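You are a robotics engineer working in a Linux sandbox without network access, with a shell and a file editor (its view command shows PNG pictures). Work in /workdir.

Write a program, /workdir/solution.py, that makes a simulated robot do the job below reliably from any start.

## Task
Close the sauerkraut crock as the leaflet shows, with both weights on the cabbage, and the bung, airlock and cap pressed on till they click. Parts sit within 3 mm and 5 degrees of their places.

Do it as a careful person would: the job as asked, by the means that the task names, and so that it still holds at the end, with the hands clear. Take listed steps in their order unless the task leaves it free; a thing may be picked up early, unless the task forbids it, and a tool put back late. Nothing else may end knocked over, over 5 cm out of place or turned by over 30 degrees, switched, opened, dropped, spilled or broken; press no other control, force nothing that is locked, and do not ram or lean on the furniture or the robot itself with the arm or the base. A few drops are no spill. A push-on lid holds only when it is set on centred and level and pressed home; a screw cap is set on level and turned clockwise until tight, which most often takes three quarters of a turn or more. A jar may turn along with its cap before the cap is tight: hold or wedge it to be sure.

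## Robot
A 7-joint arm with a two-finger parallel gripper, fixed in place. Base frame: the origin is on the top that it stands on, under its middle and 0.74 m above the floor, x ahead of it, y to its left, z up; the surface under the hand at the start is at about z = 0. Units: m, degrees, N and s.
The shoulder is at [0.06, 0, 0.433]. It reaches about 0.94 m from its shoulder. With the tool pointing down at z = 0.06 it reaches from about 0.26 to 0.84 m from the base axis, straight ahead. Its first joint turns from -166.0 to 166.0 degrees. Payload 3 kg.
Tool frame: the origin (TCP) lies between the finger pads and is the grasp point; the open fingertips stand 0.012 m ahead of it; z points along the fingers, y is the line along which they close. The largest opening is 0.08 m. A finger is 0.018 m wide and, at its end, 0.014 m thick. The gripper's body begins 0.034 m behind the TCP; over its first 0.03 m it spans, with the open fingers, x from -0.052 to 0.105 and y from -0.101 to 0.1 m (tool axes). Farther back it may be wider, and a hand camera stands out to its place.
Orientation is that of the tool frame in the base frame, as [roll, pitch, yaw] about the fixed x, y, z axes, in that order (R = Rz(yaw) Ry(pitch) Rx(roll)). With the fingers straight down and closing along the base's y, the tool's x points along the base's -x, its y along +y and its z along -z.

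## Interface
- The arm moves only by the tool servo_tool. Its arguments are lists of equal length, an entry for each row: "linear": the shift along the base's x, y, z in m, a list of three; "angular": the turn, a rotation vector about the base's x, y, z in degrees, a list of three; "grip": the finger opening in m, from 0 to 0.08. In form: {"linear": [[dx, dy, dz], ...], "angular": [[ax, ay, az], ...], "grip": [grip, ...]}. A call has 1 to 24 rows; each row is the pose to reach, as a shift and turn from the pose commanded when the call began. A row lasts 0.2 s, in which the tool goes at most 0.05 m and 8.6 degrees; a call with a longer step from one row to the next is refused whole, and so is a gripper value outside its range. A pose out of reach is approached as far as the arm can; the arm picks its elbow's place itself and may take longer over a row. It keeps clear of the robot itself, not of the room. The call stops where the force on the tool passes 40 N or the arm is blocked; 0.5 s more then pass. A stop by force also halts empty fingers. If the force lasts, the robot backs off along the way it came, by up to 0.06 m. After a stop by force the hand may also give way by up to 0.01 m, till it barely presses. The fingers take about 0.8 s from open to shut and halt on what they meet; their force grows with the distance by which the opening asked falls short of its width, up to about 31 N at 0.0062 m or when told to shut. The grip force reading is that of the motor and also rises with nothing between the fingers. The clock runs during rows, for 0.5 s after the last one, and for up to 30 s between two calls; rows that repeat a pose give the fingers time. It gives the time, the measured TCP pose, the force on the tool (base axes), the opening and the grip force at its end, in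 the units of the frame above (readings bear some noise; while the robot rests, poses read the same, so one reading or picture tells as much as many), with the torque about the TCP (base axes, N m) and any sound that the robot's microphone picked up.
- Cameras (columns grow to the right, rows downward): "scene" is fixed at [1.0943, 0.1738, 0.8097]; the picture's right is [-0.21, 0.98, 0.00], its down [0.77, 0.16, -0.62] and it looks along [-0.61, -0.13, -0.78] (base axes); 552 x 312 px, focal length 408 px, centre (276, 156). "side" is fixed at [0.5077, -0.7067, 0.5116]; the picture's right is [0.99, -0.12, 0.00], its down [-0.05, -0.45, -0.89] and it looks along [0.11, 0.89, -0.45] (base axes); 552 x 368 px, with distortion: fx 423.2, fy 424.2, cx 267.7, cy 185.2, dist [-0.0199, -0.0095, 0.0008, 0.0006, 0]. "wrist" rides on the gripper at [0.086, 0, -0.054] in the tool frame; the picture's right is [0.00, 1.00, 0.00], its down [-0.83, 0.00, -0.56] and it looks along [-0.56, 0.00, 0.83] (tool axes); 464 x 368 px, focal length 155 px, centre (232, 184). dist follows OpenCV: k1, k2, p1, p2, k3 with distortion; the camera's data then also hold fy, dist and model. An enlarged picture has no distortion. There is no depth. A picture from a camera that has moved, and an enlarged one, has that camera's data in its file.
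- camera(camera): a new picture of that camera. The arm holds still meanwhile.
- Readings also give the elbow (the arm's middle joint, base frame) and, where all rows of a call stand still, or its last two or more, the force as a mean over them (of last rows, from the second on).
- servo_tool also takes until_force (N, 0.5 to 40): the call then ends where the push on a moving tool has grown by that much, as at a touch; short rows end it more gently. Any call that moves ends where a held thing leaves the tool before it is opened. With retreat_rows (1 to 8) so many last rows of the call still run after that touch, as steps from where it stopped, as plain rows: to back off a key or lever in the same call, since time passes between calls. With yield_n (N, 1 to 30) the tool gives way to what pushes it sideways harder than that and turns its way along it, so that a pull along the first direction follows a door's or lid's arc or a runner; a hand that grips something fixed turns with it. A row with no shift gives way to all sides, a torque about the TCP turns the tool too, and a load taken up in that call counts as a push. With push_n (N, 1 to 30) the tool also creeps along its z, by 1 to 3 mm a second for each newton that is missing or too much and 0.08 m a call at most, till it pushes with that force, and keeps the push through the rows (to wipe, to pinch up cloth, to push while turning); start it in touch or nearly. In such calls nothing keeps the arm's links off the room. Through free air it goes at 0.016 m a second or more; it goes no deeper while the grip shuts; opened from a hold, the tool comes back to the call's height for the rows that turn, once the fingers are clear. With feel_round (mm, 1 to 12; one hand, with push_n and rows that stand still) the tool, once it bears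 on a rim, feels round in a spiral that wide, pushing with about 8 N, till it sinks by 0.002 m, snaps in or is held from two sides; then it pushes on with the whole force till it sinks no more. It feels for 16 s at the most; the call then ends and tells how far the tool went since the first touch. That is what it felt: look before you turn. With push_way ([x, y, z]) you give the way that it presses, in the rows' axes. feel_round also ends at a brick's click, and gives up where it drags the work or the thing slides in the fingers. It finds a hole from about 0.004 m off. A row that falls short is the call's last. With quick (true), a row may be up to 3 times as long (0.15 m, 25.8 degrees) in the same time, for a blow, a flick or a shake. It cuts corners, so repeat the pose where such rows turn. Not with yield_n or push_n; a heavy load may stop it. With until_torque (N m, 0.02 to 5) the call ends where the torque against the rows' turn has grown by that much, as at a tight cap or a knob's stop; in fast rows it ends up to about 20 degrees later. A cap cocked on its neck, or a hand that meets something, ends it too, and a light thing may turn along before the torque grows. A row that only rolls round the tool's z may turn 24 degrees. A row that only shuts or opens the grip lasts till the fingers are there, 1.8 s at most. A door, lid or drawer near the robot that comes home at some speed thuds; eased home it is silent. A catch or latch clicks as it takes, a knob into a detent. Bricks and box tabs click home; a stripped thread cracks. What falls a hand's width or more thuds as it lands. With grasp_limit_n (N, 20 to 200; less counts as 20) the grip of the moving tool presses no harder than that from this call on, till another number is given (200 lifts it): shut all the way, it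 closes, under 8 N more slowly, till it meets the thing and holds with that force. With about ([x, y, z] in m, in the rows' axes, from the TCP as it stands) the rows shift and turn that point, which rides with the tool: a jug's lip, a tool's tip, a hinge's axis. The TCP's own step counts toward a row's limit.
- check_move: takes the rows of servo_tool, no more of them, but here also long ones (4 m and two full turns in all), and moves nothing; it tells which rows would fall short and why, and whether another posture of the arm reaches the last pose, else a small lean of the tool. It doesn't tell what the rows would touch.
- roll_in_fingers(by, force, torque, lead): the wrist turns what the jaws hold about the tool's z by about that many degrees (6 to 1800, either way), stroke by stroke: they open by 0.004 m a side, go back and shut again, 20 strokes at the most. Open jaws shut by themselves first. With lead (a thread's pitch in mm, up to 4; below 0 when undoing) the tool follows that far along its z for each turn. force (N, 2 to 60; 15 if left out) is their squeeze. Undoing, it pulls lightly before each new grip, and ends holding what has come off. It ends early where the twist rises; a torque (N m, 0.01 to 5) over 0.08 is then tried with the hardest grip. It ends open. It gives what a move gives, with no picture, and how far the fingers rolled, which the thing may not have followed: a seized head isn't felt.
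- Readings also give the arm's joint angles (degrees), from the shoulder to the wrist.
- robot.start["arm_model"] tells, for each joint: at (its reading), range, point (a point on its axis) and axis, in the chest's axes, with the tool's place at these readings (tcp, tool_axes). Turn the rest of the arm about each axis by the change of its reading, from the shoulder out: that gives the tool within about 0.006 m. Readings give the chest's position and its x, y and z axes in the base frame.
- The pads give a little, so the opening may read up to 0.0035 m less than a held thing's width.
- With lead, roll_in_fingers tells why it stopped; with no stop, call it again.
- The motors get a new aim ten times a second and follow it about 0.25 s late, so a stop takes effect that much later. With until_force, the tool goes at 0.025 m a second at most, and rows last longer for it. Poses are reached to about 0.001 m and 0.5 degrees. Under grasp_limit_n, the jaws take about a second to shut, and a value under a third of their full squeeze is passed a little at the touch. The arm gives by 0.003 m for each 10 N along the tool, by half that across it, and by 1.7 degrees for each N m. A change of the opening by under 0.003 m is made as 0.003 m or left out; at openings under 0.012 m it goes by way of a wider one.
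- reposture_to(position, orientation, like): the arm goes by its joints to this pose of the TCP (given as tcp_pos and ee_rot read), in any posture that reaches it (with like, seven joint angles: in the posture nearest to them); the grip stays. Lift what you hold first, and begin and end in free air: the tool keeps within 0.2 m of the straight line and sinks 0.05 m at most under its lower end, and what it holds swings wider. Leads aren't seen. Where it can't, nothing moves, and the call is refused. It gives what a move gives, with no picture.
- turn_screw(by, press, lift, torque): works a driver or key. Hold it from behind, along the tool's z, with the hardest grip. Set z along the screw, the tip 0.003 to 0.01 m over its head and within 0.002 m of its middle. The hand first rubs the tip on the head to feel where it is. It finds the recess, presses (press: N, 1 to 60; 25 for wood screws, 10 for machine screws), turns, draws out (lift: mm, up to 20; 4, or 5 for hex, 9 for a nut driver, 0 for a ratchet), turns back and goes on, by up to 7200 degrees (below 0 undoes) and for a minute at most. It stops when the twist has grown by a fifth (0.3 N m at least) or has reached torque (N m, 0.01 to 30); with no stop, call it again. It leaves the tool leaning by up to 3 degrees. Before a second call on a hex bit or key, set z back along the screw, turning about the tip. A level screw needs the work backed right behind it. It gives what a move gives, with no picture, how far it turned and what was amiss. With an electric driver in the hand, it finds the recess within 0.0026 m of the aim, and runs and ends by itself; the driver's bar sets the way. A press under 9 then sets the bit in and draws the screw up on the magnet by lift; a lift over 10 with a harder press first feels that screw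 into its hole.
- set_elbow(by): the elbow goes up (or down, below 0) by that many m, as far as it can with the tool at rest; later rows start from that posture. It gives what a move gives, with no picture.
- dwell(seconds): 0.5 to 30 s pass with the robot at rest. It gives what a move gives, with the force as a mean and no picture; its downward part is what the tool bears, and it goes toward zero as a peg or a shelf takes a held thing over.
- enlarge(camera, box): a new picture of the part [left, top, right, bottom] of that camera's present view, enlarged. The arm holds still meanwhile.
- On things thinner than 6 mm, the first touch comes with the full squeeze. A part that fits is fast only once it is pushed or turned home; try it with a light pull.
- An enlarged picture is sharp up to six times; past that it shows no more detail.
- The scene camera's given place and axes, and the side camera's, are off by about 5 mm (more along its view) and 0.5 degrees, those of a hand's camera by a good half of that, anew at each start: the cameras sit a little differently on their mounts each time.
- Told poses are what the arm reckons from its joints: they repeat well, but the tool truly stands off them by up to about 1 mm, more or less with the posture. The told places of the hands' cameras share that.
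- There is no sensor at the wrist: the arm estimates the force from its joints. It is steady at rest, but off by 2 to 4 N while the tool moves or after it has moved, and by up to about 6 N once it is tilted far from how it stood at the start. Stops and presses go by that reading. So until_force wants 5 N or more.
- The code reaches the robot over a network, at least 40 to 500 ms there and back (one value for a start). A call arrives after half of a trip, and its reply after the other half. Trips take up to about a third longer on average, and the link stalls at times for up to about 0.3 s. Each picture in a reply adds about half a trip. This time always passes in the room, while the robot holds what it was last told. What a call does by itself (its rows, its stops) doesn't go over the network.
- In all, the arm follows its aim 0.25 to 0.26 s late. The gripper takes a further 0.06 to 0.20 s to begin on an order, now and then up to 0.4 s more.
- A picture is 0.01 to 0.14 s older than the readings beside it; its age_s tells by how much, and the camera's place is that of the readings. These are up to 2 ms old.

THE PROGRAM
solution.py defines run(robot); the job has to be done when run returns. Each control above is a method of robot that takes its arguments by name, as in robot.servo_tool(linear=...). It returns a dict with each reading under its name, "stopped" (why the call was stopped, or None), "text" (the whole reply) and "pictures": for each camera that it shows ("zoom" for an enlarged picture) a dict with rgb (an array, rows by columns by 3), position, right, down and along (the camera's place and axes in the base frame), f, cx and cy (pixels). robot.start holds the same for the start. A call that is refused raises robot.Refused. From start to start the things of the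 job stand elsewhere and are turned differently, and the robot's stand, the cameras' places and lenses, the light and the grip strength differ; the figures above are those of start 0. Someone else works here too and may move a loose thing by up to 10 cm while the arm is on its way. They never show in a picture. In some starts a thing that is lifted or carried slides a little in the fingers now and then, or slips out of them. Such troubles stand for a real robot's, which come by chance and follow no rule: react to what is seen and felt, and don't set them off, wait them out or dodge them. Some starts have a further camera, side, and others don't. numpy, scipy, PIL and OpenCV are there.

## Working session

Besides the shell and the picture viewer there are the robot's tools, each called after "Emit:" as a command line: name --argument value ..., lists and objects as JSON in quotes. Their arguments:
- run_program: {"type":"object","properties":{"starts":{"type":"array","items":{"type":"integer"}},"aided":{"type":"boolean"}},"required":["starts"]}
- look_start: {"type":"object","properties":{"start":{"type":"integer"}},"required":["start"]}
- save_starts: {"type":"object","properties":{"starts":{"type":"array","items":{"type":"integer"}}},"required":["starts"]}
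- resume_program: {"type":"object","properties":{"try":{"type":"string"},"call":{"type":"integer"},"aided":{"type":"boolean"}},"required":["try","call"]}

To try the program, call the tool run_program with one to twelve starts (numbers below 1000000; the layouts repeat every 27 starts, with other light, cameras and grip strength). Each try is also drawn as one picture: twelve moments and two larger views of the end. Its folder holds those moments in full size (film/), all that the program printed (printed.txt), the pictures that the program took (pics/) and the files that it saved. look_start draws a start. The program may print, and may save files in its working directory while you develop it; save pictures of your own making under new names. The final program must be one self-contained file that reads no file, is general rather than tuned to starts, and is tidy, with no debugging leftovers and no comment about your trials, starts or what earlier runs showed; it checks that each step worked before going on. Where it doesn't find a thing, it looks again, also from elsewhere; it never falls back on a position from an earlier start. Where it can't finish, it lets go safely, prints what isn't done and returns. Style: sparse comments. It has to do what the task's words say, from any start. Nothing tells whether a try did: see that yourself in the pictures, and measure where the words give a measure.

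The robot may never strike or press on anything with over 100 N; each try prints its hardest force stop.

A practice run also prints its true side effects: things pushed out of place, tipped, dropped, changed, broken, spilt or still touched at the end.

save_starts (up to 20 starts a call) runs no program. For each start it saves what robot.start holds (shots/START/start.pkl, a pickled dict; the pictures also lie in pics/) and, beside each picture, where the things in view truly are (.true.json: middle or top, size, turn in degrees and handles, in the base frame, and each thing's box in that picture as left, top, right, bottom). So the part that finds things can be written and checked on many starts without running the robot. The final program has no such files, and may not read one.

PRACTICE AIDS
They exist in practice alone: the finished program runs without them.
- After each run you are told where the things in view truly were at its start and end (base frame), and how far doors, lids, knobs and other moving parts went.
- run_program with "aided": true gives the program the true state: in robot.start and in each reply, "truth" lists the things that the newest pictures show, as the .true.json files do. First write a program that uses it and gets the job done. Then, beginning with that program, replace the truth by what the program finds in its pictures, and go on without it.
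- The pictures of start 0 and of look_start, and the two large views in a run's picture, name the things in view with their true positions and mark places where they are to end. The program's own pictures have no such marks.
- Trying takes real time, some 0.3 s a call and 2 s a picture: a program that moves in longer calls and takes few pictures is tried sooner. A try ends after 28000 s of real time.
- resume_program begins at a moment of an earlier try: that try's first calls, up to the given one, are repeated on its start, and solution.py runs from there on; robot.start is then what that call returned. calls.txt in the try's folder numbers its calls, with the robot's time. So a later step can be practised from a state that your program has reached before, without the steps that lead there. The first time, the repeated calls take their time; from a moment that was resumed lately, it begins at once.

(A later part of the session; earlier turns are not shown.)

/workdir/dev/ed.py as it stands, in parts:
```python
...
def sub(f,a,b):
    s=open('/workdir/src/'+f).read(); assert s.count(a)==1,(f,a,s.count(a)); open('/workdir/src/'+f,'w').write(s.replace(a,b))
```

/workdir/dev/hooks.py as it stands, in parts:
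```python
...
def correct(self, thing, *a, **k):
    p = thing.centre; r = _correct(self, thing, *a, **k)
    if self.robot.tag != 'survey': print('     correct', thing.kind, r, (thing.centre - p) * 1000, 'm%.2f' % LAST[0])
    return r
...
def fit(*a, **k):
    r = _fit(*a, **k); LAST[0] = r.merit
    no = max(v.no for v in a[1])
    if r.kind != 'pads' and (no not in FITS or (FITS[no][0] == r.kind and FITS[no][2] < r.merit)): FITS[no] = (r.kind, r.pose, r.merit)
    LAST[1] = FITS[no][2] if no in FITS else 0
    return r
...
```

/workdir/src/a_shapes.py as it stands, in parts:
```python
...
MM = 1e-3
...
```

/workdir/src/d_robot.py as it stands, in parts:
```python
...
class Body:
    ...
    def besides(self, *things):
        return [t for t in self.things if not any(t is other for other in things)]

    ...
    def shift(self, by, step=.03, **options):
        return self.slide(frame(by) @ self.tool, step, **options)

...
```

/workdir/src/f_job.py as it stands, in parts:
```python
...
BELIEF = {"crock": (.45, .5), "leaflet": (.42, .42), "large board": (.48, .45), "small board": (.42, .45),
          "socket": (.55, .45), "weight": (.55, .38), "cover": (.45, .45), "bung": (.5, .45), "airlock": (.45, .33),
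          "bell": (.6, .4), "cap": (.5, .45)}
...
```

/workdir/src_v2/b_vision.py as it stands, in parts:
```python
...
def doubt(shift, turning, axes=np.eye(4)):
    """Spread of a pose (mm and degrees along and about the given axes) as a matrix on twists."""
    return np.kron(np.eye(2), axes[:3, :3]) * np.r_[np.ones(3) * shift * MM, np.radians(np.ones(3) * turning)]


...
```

View /workdir/pics/m.png

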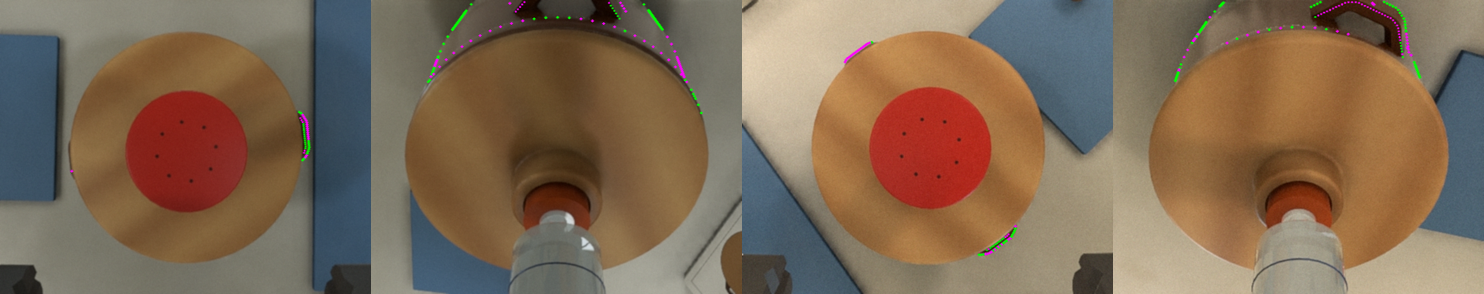

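```bash
cd /workdir; cat /tmp/sp_after_a.txt /tmp/sp_after_b.txt | tail -60; wc -l src/*.py; cat src/f_job.py
```

```text
0 w0 ok 23s 
1 w1 ok 98s push cover 65 pick cover 0
2 w2 ok 22s 
3 w3 ok 19s 
4 w4 ok 35s push airlock 85 pick airlock 20
5 w5 ok 16s 
6 w6 ok 49s pick bell 20!1 stage pick bung 20 | pick cap 0!1 stage push airlock 85 pick airlock 20
7 w7 ok 20s 
8 w8 ok 22s 
9 w9 ok 19s 
10 w10 ok 21s 
11 w11 ok 19s 
12 w12 ok 15s 
13 w13 ok 28s pick airlock 40 stage pick airlock 20
14 w15 ok 21s 
15 w17 ok 20s 
16 w19 ok 22s 
17 w27 ok 29s pick bell 35 stage pick bell 5
18 w0 ok 30s pick weight 45 stage pick weight 0
19 w1 ok 17s 
20 w2 ok 57s push bell 55 push bell 85 pick bell 14
21 w3 ok 21s 
22 w4 ok 15s 
23 w5 ok 153s pick bung 16 stage pick bung 30 | push airlock 85 pick airlock 22
24 w6 ok 19s 
25 w7 ok 20s 
26 w8 ok 24s 
27 w9 ok 27s 
28 w10 ok 16s 
29 w11 ok 21s 
30 w12 ok 60s pick airlock 35 stage pick airlock 20 | push bell 85 pick bell 5
31 w13 ok 34s push bell 55 pick bell 45!-1
32 w15 ok 14s 
33 w17 ok 19s 
34 w19 ok 23s 
35 w27 ok 26s 
36 w0 ok 25s 
37 w1 ok 32s pick bung 18!1 stage pick bung 35
38 w2 ok 25s 
39 w3 ok 16s 
40 w4 ok 15s 
41 w5 FAIL 74s push bung 35 T:bung cannot be grasped T:bung cannot be grasped
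42 w6 ok 43s pick airlock 30 stage pick airlock 20
43 w7 ok 21s 
44 w8 ok 19s 
45 w9 ok 22s 
46 w10 ok 182s pick cover 0!1 stage push weight 85 pick weight 0
47 w11 ok 44s pick airlock 15 stage pick airlock 20
  315 src/a_shapes.py
  306 src/b_vision.py
  151 src/c_arm.py
  136 src/d_robot.py
  205 src/e_plan.py
  542 src/f_job.py
 1655 total


ORDER = ("weight", "weight", "cover", "bung", "airlock", "bell", "cap")
PRESSED = ("bung", "airlock", "cap")
YAWS = np.arange(0, 360, 20)
SQUEEZE = {"weight": 200, "cover": 200, "bung": 22, "airlock": 26, "bell": 22, "cap": 22}
# kind: what it is set on, its seat in that thing's frame, and how far above that it may be let go (mm)
SEATS = {"weight": ("crock", (28, 0, 72), 0), "cover": ("crock", (0, 0, 108), 0), "bung": ("cover", (0, 0, 15.5), 8),
         "airlock": ("bung", (0, 0, 10), 0), "bell": ("airlock", (0, 0, 39), 36), "cap": ("airlock", (0, 0, 80), 0)}
# kind: the merit from which a look from afar is believed, and the one needed from close by
BELIEF = {"crock": (.45, .5), "leaflet": (.42, .42), "large board": (.48, .45), "small board": (.42, .45),
          "socket": (.55, .45), "weight": (.55, .38), "cover": (.45, .45), "bung": (.5, .45), "airlock": (.45, .33),
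          "bell": (.6, .4), "cap": (.5, .45)}


class Job(Planner):
    def __init__(self, robot):
        super().__init__(robot)
        self.stack = []
        self.table = None
        self.close_ups = []
        self.carried = None
        self.attempts = 0
        self.setbacks = (Trouble, robot.Refused)

    def known(self, kind):
        return [t for t in self.things if t.kind == kind]

    def host(self, kind):
        return next(t for t in self.stack if t.kind == SEATS[kind][0])

    def calibrate(self):
        """Finds how the wrist camera sits on its mount, from where it sees the finger pads."""
        self.set_grip(.04)
        view = self.photo(apply(self.tool, np.array([-.03 * Y, .03 * Y])), .02)
        view.hand = None
        guess = Thing("pads", self.tool, pads(self.opening))
        starts = [guess.at(self.tool @ frame(np.array(by) * 3 * MM)) for by in itertools.product((-1, 1), repeat=3)]
        seen = max((fit(t, [view], doubt(3, .01)) for t in starts), key=lambda t: t.merit)
        if seen.merit > .4:
            self.lens = frame(-(inv(self.tool) @ seen.pose)[:3, 3])
        self.set_grip(.08)

    def calibrate_tilt(self):
        """Turns the hand half round above the crock; the crock seems to move as far as the camera is tilted."""
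        crock, depth, seen = self.stack[0], .16, []
        q, strain = self.arm.postures(frame(crock.top + depth * Z) @ facing(np.arange(0, 360, 90)), self.things)
        if not np.isfinite(strain.min()):
            return
        for roll in sorted(np.radians([-135, 45]), key=lambda roll: abs(roll - self.joints[6])):
            self.travel(np.r_[q[strain.argmin(), :6], roll])
            seen.append(fit(crock, [self.picture_of(crock)], doubt((3, 3, .5), (.1, .1, 2)), self.besides(crock)))
        error = (seen[1].top - seen[0].top) / 2 @ self.tool[:3, :3]
        if min(t.merit for t in seen) > BELIEF["crock"][1] and np.linalg.norm(error) < 2.5 * MM:
            self.lens = twisted(self.lens, np.r_[0, 0, 0, np.cross(error, Z) / depth], 0 * Z)

    def survey(self):
        """Finds the crock, the leaflet and the boards from high up, then the parts round each board."""
        unseen = Thing("unseen")
        self.things.append(unseen)
        self.shift(Z * max(0, .45 - self.tool[2, 3]))
        bearing = azimuth(self.tool[:3, 3] - self.arm.foot)
        for aside in (0, -35, 35, -70, 70, -105, 105):
            spot = self.arm.foot + .48 * heading(bearing + aside)
            self.face(spot, .62, toward=self.arm.foot - spot)
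            if self.table is None:
                self.calibrate()
            view = self.photo()
            self.table = view.ground(spot)
            crock = next(iter(seek("crock", view, spot, .9, [], self.table)), None)
            if crock and crock.merit > .3:
                view = self.picture_of(crock, .03)
                crock = best_reading(fit(crock, [view], doubt((4, 4, 1), .1)), [view], [])
                if crock.merit > BELIEF["crock"][0]:
                    break
        else:
            raise Trouble("the crock is not to be seen")
        self.things.append(crock)
        self.stack.append(crock)
        self.find_fixtures(unseen)
        self.calibrate_tilt()
        for name, kinds in (("large board", ("cover", "weight", "weight")),
                            ("small board", ("socket", "cap", "bung", "airlock", "bell"))):
            for board in self.known(name):
                view = self.follow_board(board)
                for kind in kinds:
                    self.adopt(kind, view, board.centre, .44)
        for kind in ("cover", "weight", "cap", "bung", "airlock", "bell"):
            while len(self.known(kind)) < ORDER.count(kind):
                self.find(kind)

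    def find_fixtures(self, unseen):
        middle = self.stack[0].pose[:3, 3] * (1, 1, 0)
        out = unit(middle - self.arm.foot)
        for toward in (-out, np.cross(Z, out), np.cross(out, Z), out):
            self.face(middle, .62, toward=toward)
            view = self.photo()
            self.table = view.ground(middle)
            for kind, span in (("leaflet", .34), ("large board", .7), ("small board", .7)):
                if not self.known(kind):
                    self.adopt(kind, view, middle, span)
            if all(self.known(kind) for kind in ("leaflet", "large board", "small board")):
                break
        if not self.known("leaflet"):
            raise Trouble("the leaflet is not to be seen, so the arm cannot keep clear of it")
        if not self.known("large board") + self.known("small board"):
            raise Trouble("the boards are not to be seen")
        self.things.remove(unseen)

    def adopt(self, kind, view, spot, span):
        others = [t for t in self.things if t.kind != "unseen"]
        found = seek(kind, view, spot * (1, 1, 0), span, others, self.table)
        if found and kind in FIXTURES and found[0].merit > .25:
            close = self.picture_of(found[0])
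            found = [fit(found[0], [close], doubt((3, 3, 1), (.2, .2, 1.5)), others)]
        if found and found[0].merit > BELIEF[kind][0]:
            self.things.append(found[0])

    def correct(self, thing, views, spread):
        """Moves the thing to where the pictures show it, if they do."""
        seen = fit(thing, views, spread, self.besides(thing))
        if seen.merit > BELIEF[thing.kind][1]:
            thing.pose = seen.pose
        return seen.merit > BELIEF[thing.kind][1]

    def inspect(self, thing):
        """Measures the thing closely from above and from a side; tells whether it was there."""
        others, needed = self.besides(thing), BELIEF[thing.kind][1]
        distance = .13 + .6 * thing.shape.size
        aim = thing.top if thing.axis[2] > .7 else thing.centre
        sunk = thing.kind in ("weight", "bell") and thing.centre[2] > .07
        cupped = sunk and thing.kind == "bell"  # from straight above it is pale on pale
        self.face(aim, distance, 22 * cupped, subject=thing)
        above = self.picture_of(thing, .02)
        seen = fit(thing, [above], doubt(3.5, (.2, .2, 2) if thing.kind == "crock" or cupped else 5), others, tries=3)
        if seen.merit < .7 * needed:
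            return False
        toward = np.cross(Z, above.eye - aim) if cupped else None
        if abs(seen.axis[2]) < .7:
            ends = np.array([seen.axis, -seen.axis])
            sightlines = seen.centre + np.multiply.outer((.04, .07, .1), unit(ends + Z))
            toward = ends[np.argmax(clearance(others, sightlines).sum(0) - .01 * ends @ unit(aim - self.arm.foot))]
        self.face(aim, distance, 22 if sunk else 42, toward, thing)
        self.close_ups = [above, self.picture_of(seen)]
        seen = best_reading(seen, self.close_ups, others)
        if seen.merit < needed:
            return False
        thing.pose, thing.merit = seen.pose, seen.merit
        return True

    def find(self, kind, near=None):
        """Looks for a part from one place after another, beginning where it was last."""
        middle = self.stack[0].pose[:3, 3] * (1, 1, 0)
        boards = [(t.pose[:3, 3] * (1, 1, 0), .44) for t in self.things if "board" in t.kind]
        spots = boards if kind in ("weight", "cover") else boards[::-1]
        spots.append((middle + Z * (.123 if len(self.stack) > 3 else .11 if kind == "cover" else .072), .15))
        spots += [(middle + way, .36) for radius, count in ((.16, 4), (.36, 8)) for way in circle(radius, 0, count)[0]]
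        if near is not None:
            spots = sorted([(near * (1, 1, 0), .34)] + spots, key=lambda s: np.linalg.norm(s[0] - near))
        for spot, span in spots:
            try:
                self.face(spot, .18 + .4 * span)
            except Trouble:
                continue
            for thing in seek(kind, self.photo(spot, .55 * span), spot, span, self.things, self.table)[:2]:
                if thing.merit > .55 * BELIEF[kind][0] and self.inspect(thing) and clash(thing, self.things) < 4 * MM:
                    self.things.append(thing)
                    return thing
        raise Trouble(f"the {kind} is not to be seen")

    def locate(self, kind):
        """The next part of that kind, freshly measured."""
        loose = [t for t in self.known(kind) if t not in self.stack]
        part = max(loose, key=lambda t: t.centre[2] - .01 * np.linalg.norm(t.centre - self.arm.foot), default=None)
        if part and self.inspect(part):
            return part
        self.things = self.besides(part)
        return self.find(kind, part and part.centre)

    def follow_crock(self):
        """Checks from afar where the crock stands, and finds it again if it was moved."""
        crock = self.stack[0]
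        middle = crock.pose[:3, 3] * (1, 1, 0)
        for toward in heading(azimuth(self.arm.foot - middle) + np.array([0, 70, -70])):
            self.face(crock.centre, .42, 30, toward, crock)
            views = [self.photo(crock.centre, .2)]
            seen = fit(crock, views, doubt((2, 2, .5), (.1, .1, 1)), self.besides(crock))
            if seen.merit > .7 * BELIEF["crock"][1] and np.linalg.norm(seen.centre - crock.centre) < 4 * MM:
                return
            others = [t for t in self.besides(crock) if t not in self.stack]
            for seen in seek("crock", views[0], middle, .26, others, None)[:1]:
                seen = fit(seen.at(frame(seen.pose[:3, 3], crock.pose[:3, :3])), views, doubt(2, (.2, .2, 1)), others)
                if seen.merit > .7 * BELIEF["crock"][1]:
                    return self.move_stack(seen.pose)

    def measure_crock(self):
        """Measures the crock closely, with the turn of its handles, which tells where the weights belong."""
        crock = self.stack[0]
        for _ in range(2):
            before = crock.pose
            if self.inspect(crock):
                seen, crock.pose = crock.pose, before
                return self.move_stack(seen)
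            self.follow_crock()

    def move_stack(self, pose):
        """Notes the crock's new pose; all that is on it went along."""
        moved = pose @ inv(self.stack[0].pose)
        for thing in self.stack:
            thing.pose = moved @ thing.pose

    def follow_board(self, board):
        """Measures the board anew, with the socket that the small one bears; gives the picture."""
        self.face(board.centre, .36)
        view, before = self.photo(board.centre, .23), board.pose
        self.correct(board, [view], doubt((6, 6, .7), (.2, .2, 3)))
        for socket in self.known("socket") if board.kind == "small board" else ():
            socket.pose = board.pose @ inv(before) @ socket.pose
        return view

    def seats(self, kind):
        base = levelled(self.host(kind).pose)
        seats = base @ turn(Z, np.array([0, 180] if kind == "weight" else [0])) @ frame(np.array(SEATS[kind][1]) * MM)
        taken = [t for t in self.stack if t.kind == kind]
        return seats[clearance(taken, seats[:, :3, 3] + .02 * Z) > .01]

    def misfit(self, part):
        """How far the part is from its seat: sideways and upward (mm), tilted and turned (degrees)."""
        host = self.host(part.kind)
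        if np.linalg.norm(part.centre - host.top) < .06:
            self.correct(host, self.close_ups, doubt(1.5, .3))
        pose = squared(part).pose if part.kind == "bell" and part.top[2] < host.top[2] else part.pose
        off = min(inv(self.seats(part.kind)) @ pose, key=lambda T: np.linalg.norm(T[:3, 3]))
        aside, up = np.split(apply(off, part.shape.centre)[0] - part.shape.centre, [2])
        turned = abs(azimuth(off[:3, 0])) if part.kind == "weight" else 0
        return np.linalg.norm(aside) / MM, up[0] / MM, angle(off[:3, 2], Z), turned

    def holds(self, held):
        return .6 * thickness(held) < self.opening < thickness(held) + 2.5 * MM

    def pick(self, part, tool, opening, shift, posture):
        self.set_grip(opening)
        self.travel(posture)
        seen = fit(part, [self.picture_of(part)], doubt(1.2, 1), self.besides(part), tries=0)
        if seen.merit < .75 * BELIEF[part.kind][1]:
            raise Trouble(f"the {part.kind} is no longer where it was")
        tool = frame(seen.centre - part.centre) @ tool
        part.pose = seen.pose
        self.slide(frame(.75 * shift) @ tool)
        if not self.slide(tool, .004, until_force=8):
            self.slide(tool)
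        elif np.linalg.norm(self.tool[:3, 3] - tool[:3, 3]) > 2.5 * MM:
            part.bumps = part.bumps[-2:] + [Thing("bump", self.tool @ frame(3 * MM * Z), Shape(fingers(opening)[::2]))]
            self.shift(shift)
            raise Trouble(f"the hand met something on its way to the {part.kind}")
        self.set_grip(0, grasp_limit_n=SQUEEZE[part.kind])
        if not self.holds(part.at(inv(self.tool) @ part.pose)):
            self.set_grip(opening)
            self.shift(shift)
            raise Trouble(f"the {part.kind} was not caught")
        self.things, part.bumps = self.besides(part), []
        self.carried, self.held, self.attempts = part, part.at(inv(self.tool) @ part.pose), 0
        if self.shift(self.way_out(self.tool, self.joints, self.opening, self.things, self.held)[1], .012):
            raise Trouble(self.reply["stopped"])
        self.measure_held()

    def measure_held(self):
        """Finds how the part sits in the fingers now; the rubber bung is squashed between them."""
        view = self.picture_of(self.held.at(self.tool @ self.held.pose), .008)
        view.hand = self.hand(loaded=False)
        kind, readings = self.held.kind, []
        for narrowed in (1, .1 + .9 * self.opening / thickness(self.held)) if kind == "bung" else (1,):
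            squash = inv(self.held.pose) @ np.diag([1, narrowed, 1, 1]) @ self.held.pose
            for scale in (1, 2.5):
                spread = scale * doubt((2, .6, 2), (1.5, 4, 3), self.tool)
                seen = fit(self.held.at(self.tool @ self.held.pose @ squash), [view], spread)
                readings.append((seen.merit, inv(self.tool) @ seen.pose @ inv(squash)))
        merit, pose = max(readings, key=lambda r: r[0])
        if merit < BELIEF[kind][1]:
            raise Trouble(f"the {kind} does not sit in the fingers as expected")
        self.held = self.held.at(pose)

    def sight(self, host):
        """The shift from where the host was thought to be to where the camera sees it from here."""
        group = [host, self.host("bung")] if host.kind == "bung" else [host]
        mark = Thing(host.kind, host.pose, SHAPES["bung in cover" if host.kind == "bung" else host.kind])
        others = self.besides(*group)
        if self.slide(self.vantage(mark, others), .02):
            raise Trouble(self.reply["stopped"])
        seen = fit(mark, [self.picture_of(mark)], doubt((2, 2, .6), .2), others)
        found = seen.merit > BELIEF[host.kind][1]
        if not found and self.attempts < 2:
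            raise Trouble(f"the {host.kind} is not seen where it was")
        shift = found * (seen.top - mark.top)
        for thing in group:
            thing.pose = frame(shift) @ thing.pose
        return shift

    def place(self, seats, drop, host=None):
        """Carries the held part to one of the seats, lines it up by sight and sets it down, if the hand can."""
        kind = self.held.kind
        cost, seat, _, posture = self.choose_place(self.held, seats, drop)
        if not np.isfinite(cost):
            return False
        self.travel(posture)
        if host:
            seat = frame(self.sight(host)) @ seat
        for _ in range(4):
            self.measure_held()
            if kind != "weight":
                seat = frame(seat[:3, 3]) @ levelled(frame(R=(self.tool @ self.held.pose)[:3, :3]), seat[:3, 2])
            look = self.look_pose(self.held, seat, self.things)
            swing = Rot.from_matrix((look @ inv(self.tool))[:3, :3]).magnitude()
            if swing < .03 and np.linalg.norm((look - self.tool)[:3, 3]) < 4 * MM:
                break
            if self.hand_room(look, self.opening, self.things, self.held) < 4 * MM or self.slide(look, .012):
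                raise Trouble(f"the {kind} could not be lined up")
        self.lower(seat, drop)
        return True

    def lower(self, seat, drop):
        part, opening = self.carried, thickness(self.held) + 8 * MM
        tool = seat @ inv(self.held.pose)
        heights = np.arange(0, drop + 3.5 * MM, .5 * MM)
        free = self.hand_room(frame(np.outer(heights, Z)) @ tool, opening, self.things) > 1.3 * MM
        if not free.any():
            raise Trouble(f"the hand would not fit over the {part.kind}'s place")
        height = heights[free.argmax()]
        entry = frame(Z * (max(self.headroom(self.held, seat, self.things), height) + 5 * MM)) @ tool
        over = frame(Z * max(0, (self.tool - entry)[2, 3])) @ entry
        clicks = self.clicks
        if any(self.slide(pose, .012) for pose in (over, entry, entry)):
            raise Trouble(self.reply["stopped"])
        self.slide(frame(Z * (height if height else -2.5 * MM)) @ tool, 1.2 * MM, until_force=7)
        short = (self.tool - tool)[2, 3] - height
        if short > 3.5 * MM:
            self.slide(over, .012)
            raise Trouble(f"the {part.kind} stopped {short / MM:.0f} mm short of its place")
        self.let_go(opening)
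        part.pose = frame(Z * (seat - part.pose)[2, 3]) @ part.pose
        part.clicked, part.presses = self.clicks > clicks, 0

    def let_go(self, opening):
        self.carried.pose = self.tool @ self.held.pose
        self.set_grip(opening)
        self.things.append(self.carried)
        self.carried = self.held = None
        self.shift(self.way_out(self.tool, self.joints, opening, self.things)[1], .008)

    def approach(self, tools, opening, mark):
        """Comes down to the handiest of these tool poses, lined up by sight of the mark."""
        above = frame(.024 * Z) @ tools
        q, strain = self.arm.postures(above, self.things)
        room = self.hand_room(above, opening, self.things)
        cost = np.where(room > .008, strain + .2 * np.abs(q - self.joints).sum(1) - 100 * room, np.inf)
        if not np.isfinite(cost.min()):
            raise Trouble(f"the fingertips cannot get at the {mark.kind}")
        self.set_grip(opening)
        self.travel(q[cost.argmin()])
        expected = mark.top
        if not self.correct(mark, [self.picture_of(mark)], doubt(1.2, 1)):
            raise Trouble(f"the {mark.kind} is no longer where it was")
        if self.slide(frame(mark.top - expected) @ tools[cost.argmin()], .008):
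            raise Trouble(self.reply["stopped"])

    def bear_down(self, force, step):
        """Sinks step by step till the fingertips bear that force; tells whether something clicked before."""
        clicks, rest = self.clicks, self.reply["ft_force"][2]
        for _ in range(24):
            self.note(self.robot.servo_tool(linear=[[0, 0, -step]], angular=[[0, 0, 0]], grip=[self.grip]))
            if self.clicks > clicks or self.reply["stopped"] or self.reply["ft_force"][2] - rest > force:
                break
        return self.clicks > clicks

    def press(self, part):
        self.approach(frame(part.top + .016 * Z) @ facing(YAWS), .022 if part.kind == "airlock" else 0, part)
        part.clicked, part.presses = self.bear_down(32, 1.2 * MM), part.presses + 1
        self.shift(.045 * Z, .012)

    def nudge_bell(self, bell, off):
        """Drags the bell back by that offset with one fingertip on its top; there is no room for two."""
        fingertip = frame((0, .027, .012))
        self.approach(frame(bell.top - .4 * off + .004 * Z) @ facing(YAWS) @ inv(fingertip), .04, self.host("bell"))
        self.bear_down(3, .6 * MM)
        self.shift(-off - .8 * MM * unit(off), .4 * MM)
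        self.shift(3 * MM * Z, MM)

    def nudge_cover(self, cover, off):
        """Pushes the cover back by that offset with the shut fingertips against its edge."""
        yaws, corner, start = azimuth(off) + np.array([0, -20, 20]), frame((-.009, 0, .0095)), 3 * MM
        spots = cover.pose[:3, 3] + .0105 * Z + heading(yaws) * (cover.shape.high[0] + start)
        self.approach(frame(spots) @ facing(yaws, -12) @ inv(corner), 0, cover)
        out = unit(self.tool[:3, 0] * (1, 1, 0))
        self.shift(-out * (start + off @ out), .4 * MM, until_force=7)
        self.shift(out * 2 * start, 2 * MM)

    def centre(self, part, nudge):
        """Brings a part that has play onto the axis of what it rests on."""
        host = self.host(part.kind)
        while True:
            self.correct(host, self.close_ups, doubt(1.5, .3))
            off = (part.top - host.top) * (1, 1, 0)
            part.offset, part.presses = np.linalg.norm(off) / MM, part.presses + 1
            if part.offset < 1.3 or part.presses > 3:
                return
            nudge(part, off)
            self.shift(.04 * Z, .008)
            self.set_grip(.08)
            part.pose = frame(-off) @ part.pose
            if not self.inspect(part):
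                raise Trouble(f"the {part.kind} is not seen after centring it")

    def push(self, part, tool, opening, shift, posture, stroke):
        part.pushes += 1
        self.set_grip(opening)
        self.travel(posture)
        if not self.slide(tool, .004, until_force=8):
            self.shift(stroke, .004, until_force=10)
            part.pose = frame(unit(stroke) * max(0, unit(stroke) @ (self.tool - tool)[:3, 3] - 5 * MM)) @ part.pose
            self.shift(-.1 * stroke)
        self.shift(self.way_out(self.tool, self.joints, opening, self.besides(part))[1], .012)

    def fetch(self, part):
        """Picks the part so that it can go to its seat; else moves it, or a neighbour in its way, to a better place."""
        goals = [(self.seats(part.kind), SEATS[part.kind][2] * MM)] + [(s, 4 * MM) for s in self.spare_seats(part)]
        near = [t for t in self.besides(part, *self.stack)
                if t.kind in ORDER and clearance([t], part.corners, .06).min() < .05]
        for self.arm.caution in np.array([3, 1, -1]) * MM:
            grip = self.choose_grip(part, goals)
            if grip:
                return self.pick(part, *grip)
            if self.arm.caution > 2 * MM:
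                continue
            while near:
                thing = near.pop()
                grip = self.inspect(thing) and self.choose_grip(thing, [(s, 4 * MM) for s in self.spare_seats(thing)])
                if grip:
                    return self.pick(thing, *grip)
            stroke = part.centre[2] < .06 and self.choose_push(part)
            if stroke:
                return self.push(part, *stroke)
        part.bumps, part.pushes = [], part.pushes + 1
        raise Trouble(f"the {part.kind} cannot be grasped")

    def deliver(self, wanted):
        """Sets the held part on its seat; if it is not its turn or that fails, on a board."""
        part = self.carried
        self.attempts += 1
        if part.kind == wanted and self.attempts <= 3:
            if self.place(self.seats(wanted), SEATS[wanted][2] * MM, self.host(wanted)):
                part.placings += 1
                return
        if not any(self.place(seats, 4 * MM) for seats in self.spare_seats(part)):
            raise Trouble(f"the {part.kind} cannot be set down as it is held")

    def step(self):
        wanted = ORDER[len(self.stack) - 1]
        if self.held:
            return self.deliver(wanted)
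        self.set_grip(.08)
        self.arm.caution = 3 * MM
        if wanted == "weight":
            self.measure_crock()
        part = self.locate(wanted)
        aside, up, tilt, turned = self.misfit(part)
        ease = 2 if part.clicked else min(1.4, .8 + .2 * part.placings)
        play = 7 if wanted == "bell" else 2 * ease  # the fingers cannot reach a bell that is in the airlock
        if wanted in PRESSED and not part.clicked and part.presses < 2 and aside < 3 and -3 < up < 6 and tilt < 7:
            self.press(part)
        elif aside < play and -3.5 < up < 2 * ease and tilt < 3.5 * ease and turned < 3 * ease:
            if wanted == "bell":
                self.centre(part, self.nudge_bell)
            self.stack.append(part)
        else:
            self.fetch(part)

    def recover(self):
        """Frees the hand and checks whatever the trouble may have changed."""
        lost = None
        if self.held:
            self.set_grip(0)
            if not self.holds(self.held):
                lost = self.held.at(self.tool @ self.held.pose)
                self.carried = self.held = None
        if self.hand_room(self.tool, self.opening, self.things, self.held) < .015:
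            self.shift(self.way_out(self.tool, self.joints, self.opening, self.things, self.held)[1], .012)
        low = self.tool[:3, 3] * (1, 1, 0)
        if not self.held:
            self.set_grip(.08)
            for board in [t for t in self.things if "board" in t.kind and t.distance(low[None], .08)[0] < .07]:
                self.follow_board(board)
        self.follow_crock()
        if lost:
            fallen = self.find(lost.kind, lost.centre)
            if fallen.kind != "cover" or fallen.centre[2] < .1:
                del self.stack[1 if len(self.stack) < 4 else -1:]  # what it may have struck is measured again

    def assemble(self):
        troubles, shaken = 0, False
        for _ in range(70):
            try:
                if shaken:
                    shaken = False
                    self.recover()
                self.step()
            except self.setbacks as trouble:
                troubles, shaken = troubles + 1, True
                if troubles > 14:
                    raise
                print(f"Trying again: {trouble}.")
            if len(self.stack) > len(ORDER):
                return

    def withdraw(self):
        """Sets down whatever the hand still holds, on a board or else where it is, and moves the hand clear."""
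        with suppress(*self.setbacks):
            if self.held:
                self.deliver(None)
        if self.held:
            self.shift(-self.tool[2, 3] * Z, .004, until_force=6)
            self.let_go(thickness(self.held) + 8 * MM)
        with suppress(*self.setbacks):
            if self.stack:
                self.face(self.stack[0].top, .5)

    def finish(self):
        try:
            self.survey()
            self.assemble()
            if len(self.stack) > len(ORDER) and self.inspect(self.host("bung")):
                self.centre(self.host("bung"), self.nudge_cover)  # pressing parts on may have pushed the cover aside
        except self.setbacks as trouble:
            print(f"Giving up: {trouble}.")
        self.withdraw()
        undone = [f"the {kind} is not in its place" for kind in ORDER[max(0, len(self.stack) - 1):]]
        undone += [f"the {t.kind} was not heard to click" for t in self.stack if t.kind in PRESSED and not t.clicked]
        undone += [f"the {t.kind} sits {t.offset:.0f} mm off centre" for t in self.stack if t.offset > 3]
        print(f"Not done: {'; '.join(undone)}." if undone else "The crock is closed.")


def run(robot):
    Job(robot).finish()
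```

```bash
cd /workdir; cat dev/ed.py; cat mk.sh; cat > /tmp/e1.py <<'EOF'
import sys; sys.path.insert(0,'dev')
from ed import *
sub(F, '''    def correct(self, thing, views, spread):
        """Moves the thing to where the pictures show it, if they do."""
        seen = fit(thing, views, spread, self.besides(thing))
        if seen.merit > BELIEF[thing.kind][1]:
            thing.pose = seen.pose
        return seen.merit > BELIEF[thing.kind][1]
''', '''    def correct(self, thing, views, spread, share=1):
        """Moves the thing to where the pictures show it, if they do with that share of the usual merit."""
        seen = fit(thing, views, spread, self.besides(thing))
        found = seen.merit > share * BELIEF[thing.kind][1]
        if found:
            thing.pose = seen.pose
        return found
''')
sub(F, '''        while True:
            self.correct(host, self.close_ups, doubt(1.5, .3))
            off = ''', '''        while self.correct(host, self.close_ups, doubt(1.5, .3), .8):
            off = ''')
sub(F, "self.shift(-out * (start + off @ out), .4 * MM, until_force=7)", "self.shift(-out * (start + .8 * off @ out), .4 * MM, until_force=7)")
EOF
python3 /tmp/e1.py; grep -n "correct" dev/hooks.py; cat dev/hooks.py | head -120
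```

```text
A,B,C,D,E,F='a_shapes.py','b_vision.py','c_arm.py','d_robot.py','e_plan.py','f_job.py'
def sub(f,a,b):
    s=open('/workdir/src/'+f).read(); assert s.count(a)==1,(f,a,s.count(a)); open('/workdir/src/'+f,'w').write(s.replace(a,b))
#!/bin/sh
cd /workdir; if [ "$1" = final ]; then cat src/[a-z]_*.py > solution.py; else cat src/[a-z]_*.py dev/hooks.py > solution.py; fi; python3 -c "import ast;ast.parse(open('solution.py').read())"
73:_correct = Job.correct
74:def correct(self, thing, *a, **k):
75:    p = thing.centre; r = _correct(self, thing, *a, **k)
76:    if self.robot.tag != 'survey': print('     correct', thing.kind, r, (thing.centre - p) * 1000, 'm%.2f' % LAST[0])
78:Job.correct = correct


# ---- development wrapper ----
import pickle, time, traceback
np.set_printoptions(precision=1, suppress=True, linewidth=200)
LOG, TRUE, STATES = [], {}, []
DIAG = open('diag.txt', 'w'); _print = print
def print(*a): _print(*a, file=DIAG, flush=True)
KIND = {'airlock bell':'bell','airlock dust cap':'cap','clear airlock':'airlock','crock leaflet':'leaflet','half moon weight':'weight','rubber bung':'bung','sauerkraut crock':'crock','wooden crock cover':'cover','airlock board':'small board','crock lid board':'large board'}
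class Spy:
    def __init__(s, r): s.r = r; s.start = r.start; s.Refused = r.Refused; s.last = {k: v for k, v in r.start.items() if k != 'pictures'}; s.tag = ''; s.n = 0
    def __getattr__(s, name):
        def call(**kw):
            s.n += 1
            try: out = getattr(s.r, name)(**kw)
            except s.r.Refused as e: print('     REFUSED', s.n, name, str(e)[:150]); raise
            if name in ('camera', 'enlarge'):
                LOG.append(dict(tag=s.tag, n=s.n, cam=kw['camera'], pic=list(out['pictures'].values())[0], last=s.last, truth=out.get('truth')))
                if out.get('truth'):
                    for k in {t['name'] for t in out['truth']}: TRUE[KIND.get(k, k)] = [t for t in out['truth'] if t['name'] == k]
            elif 'tcp_pos' in out:
                s.last = {k: v for k, v in out.items() if k != 'pictures'}
                heard = [l for l in out['text'].splitlines() if l.startswith('heard')]
                if out['stopped'] or heard: print('     #%d %s z=%.1f F=%s %s %s' % (s.n, name, out['tcp_pos'][2] * 1000, np.array(out['ft_force']), str(out['stopped'] or '')[:110], heard))
            return out
        return call
def say(t, pose=None):
    t = t if pose is None else t.at(pose)
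    T = TRUE.get(t.kind)
    e = ''
    if T:
        b = min(T, key=lambda u: np.linalg.norm(u['centre'] - t.centre)); e = ' err%s tilt%s' % (np.round(1000 * (t.centre - b['centre']), 1), b['tilt'])
    return '%s c%s az%.0f tilt%.1f m%.2f%s' % (t.kind, t.centre * 1000, azimuth(t.axis if angle(t.axis, Z) > 20 else t.pose[:3, 0]), angle(t.axis, Z), t.merit, e)
def wrap(name, after=None, before=None):
    f = getattr(Job, name)
    def g(self, *a, **k):
        old = self.robot.tag; self.robot.tag = name; t0 = time.process_time()
        if before: print('#%d p%d %s %s' % (self.robot.n, len(LOG), name, before(self, *a)))
        try: r = f(self, *a, **k)
        finally: self.robot.tag = old
        if after: print('  #%d p%d %s: %s [%.0fs]' % (self.robot.n, len(LOG), name, after(self, r, *a), time.process_time() - t0))
        return r
    setattr(Job, name, g)
def snap(j):
    STATES.append(dict(n=j.robot.n, things=[(t.kind, t.pose, t.clicked) for t in j.things], stack=[j.things.index(t) for t in j.stack if t in j.things], lens=j.lens, table=j.table, joints=j.joints)); return len(STATES) - 1
def gdesc(j, r, part, *a):
    if r is None: return '%s none (state %d)' % (part.kind, snap(j))
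    loc = inv(part.pose) @ r[0]
    return ('BOLD ' if j.arm.caution < .002 else '') + '%s lean %.0f roll %.0f beta %.0f s %.0f off %.0f open %.0f room %.1f (state %d)' % (part.kind, angle(r[0][:3, 2], -Z), 90 - angle(r[0][:3, 1], Z), np.degrees(np.arctan2(loc[2, 0], -loc[2, 2])), loc[2, 3] * 1000, 1000 * np.hypot(*loc[:2, 3]), r[1] * 1000, 1000 * j.hand_room(r[0], r[1], j.things), snap(j))
wrap('calibrate', lambda j, r: j.lens[:3, 3] * 1000)
wrap('calibrate_tilt', lambda j, r: Rot.from_matrix(j.lens[:3, :3]).as_rotvec(degrees=True) * 100)
wrap('vantage', lambda j, r, *a: (r - j.tool)[:3, 3] * 1000)
wrap('sight', lambda j, r, t: '%s m%.2f %s' % (r * 1000, LAST[0], say(t).split('m0.')[-1]))
wrap('survey', lambda j, r: '\n    '.join([''] + [say(t) for t in j.things[1:]]))
wrap('inspect', lambda j, r, t, *a: '%s %s' % (r, say(t)))
wrap('find', lambda j, r, *a: say(r), lambda j, *a: a)
wrap('misfit', lambda j, r, t: np.array(r))
wrap('choose_grip', gdesc)
wrap('pick', lambda j, r, *a: 'width %.1f' % (j.opening * 1000))
wrap('measure_held', lambda j, r: 'o%s axis%s m%.2f %s' % (j.held.pose[:3, 3] * 1000, np.degrees(np.arcsin(j.held.axis)), LAST[1], say(j.held, j.tool @ j.held.pose).split('m0.00')[1]))
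wrap('lower', lambda j, r, seat, *a: 'let go at %s from seat' % ((j.things[-1].pose - seat)[:3, 3] * 1000))
wrap('follow_crock', lambda j, r: say(j.stack[0]))
wrap('push', lambda j, r, t, *a: a[-1] * 1000)
wrap('bear_down', lambda j, r, *a: 'F %s tool %s' % (np.array(j.reply['ft_force']), j.tool[:3, 3] * 1000))
wrap('centre', lambda j, r, t, n: '%s offset %.1f drags %d' % (t.kind, t.offset, t.presses - 1))
wrap('press', lambda j, r, t: t.clicked)
_slide = Body.slide
def slide(self, goal, *a, **k):
    r = _slide(self, goal, *a, **k)
    if self.robot.tag == 'lower' and self.held: print('     slide dev', ((self.tool - goal) @ self.held.pose)[:3, 3] * 1000, 'rot', Rot.from_matrix((self.tool @ inv(goal))[:3, :3]).as_rotvec(degrees=True), 'F', np.array(self.reply['ft_force']))
    return r
Body.slide = slide
_correct = Job.correct
def correct(self, thing, *a, **k):
    p = thing.centre; r = _correct(self, thing, *a, **k)
    if self.robot.tag != 'survey': print('     correct', thing.kind, r, (thing.centre - p) * 1000, 'm%.2f' % LAST[0])
    return r
Job.correct = correct
LAST = [0, 0]; _fit = fit
def fit(*a, **k):
    r = _fit(*a, **k); LAST[0] = r.merit
    no = max(v.no for v in a[1])
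    if r.kind != 'pads' and (no not in FITS or (FITS[no][0] == r.kind and FITS[no][2] < r.merit)): FITS[no] = (r.kind, r.pose, r.merit)
    LAST[1] = FITS[no][2] if no in FITS else 0
    return r
FITS = {}; _view_of = Body.view_of
def view_of(self, *a, **k):
    v = _view_of(self, *a, **k); v.no = len(LOG) - 1; LOG[-1]['lens'] = self.lens; return v
Body.view_of = view_of
_run = run
def run(robot):
    try: _run(Spy(robot))
    except Exception: print(traceback.format_exc()[-900:]); _print('CRASH')
    finally:
        for i, f in FITS.items(): LOG[i]['fit'] = f
        pickle.dump(LOG, open('log.pkl', 'wb')); pickle.dump(STATES, open('states.pkl', 'wb')); print('cpu %.0f s, %d MB' % (time.process_time(), __import__('resource').getrusage(0).ru_maxrss >> 10))
```

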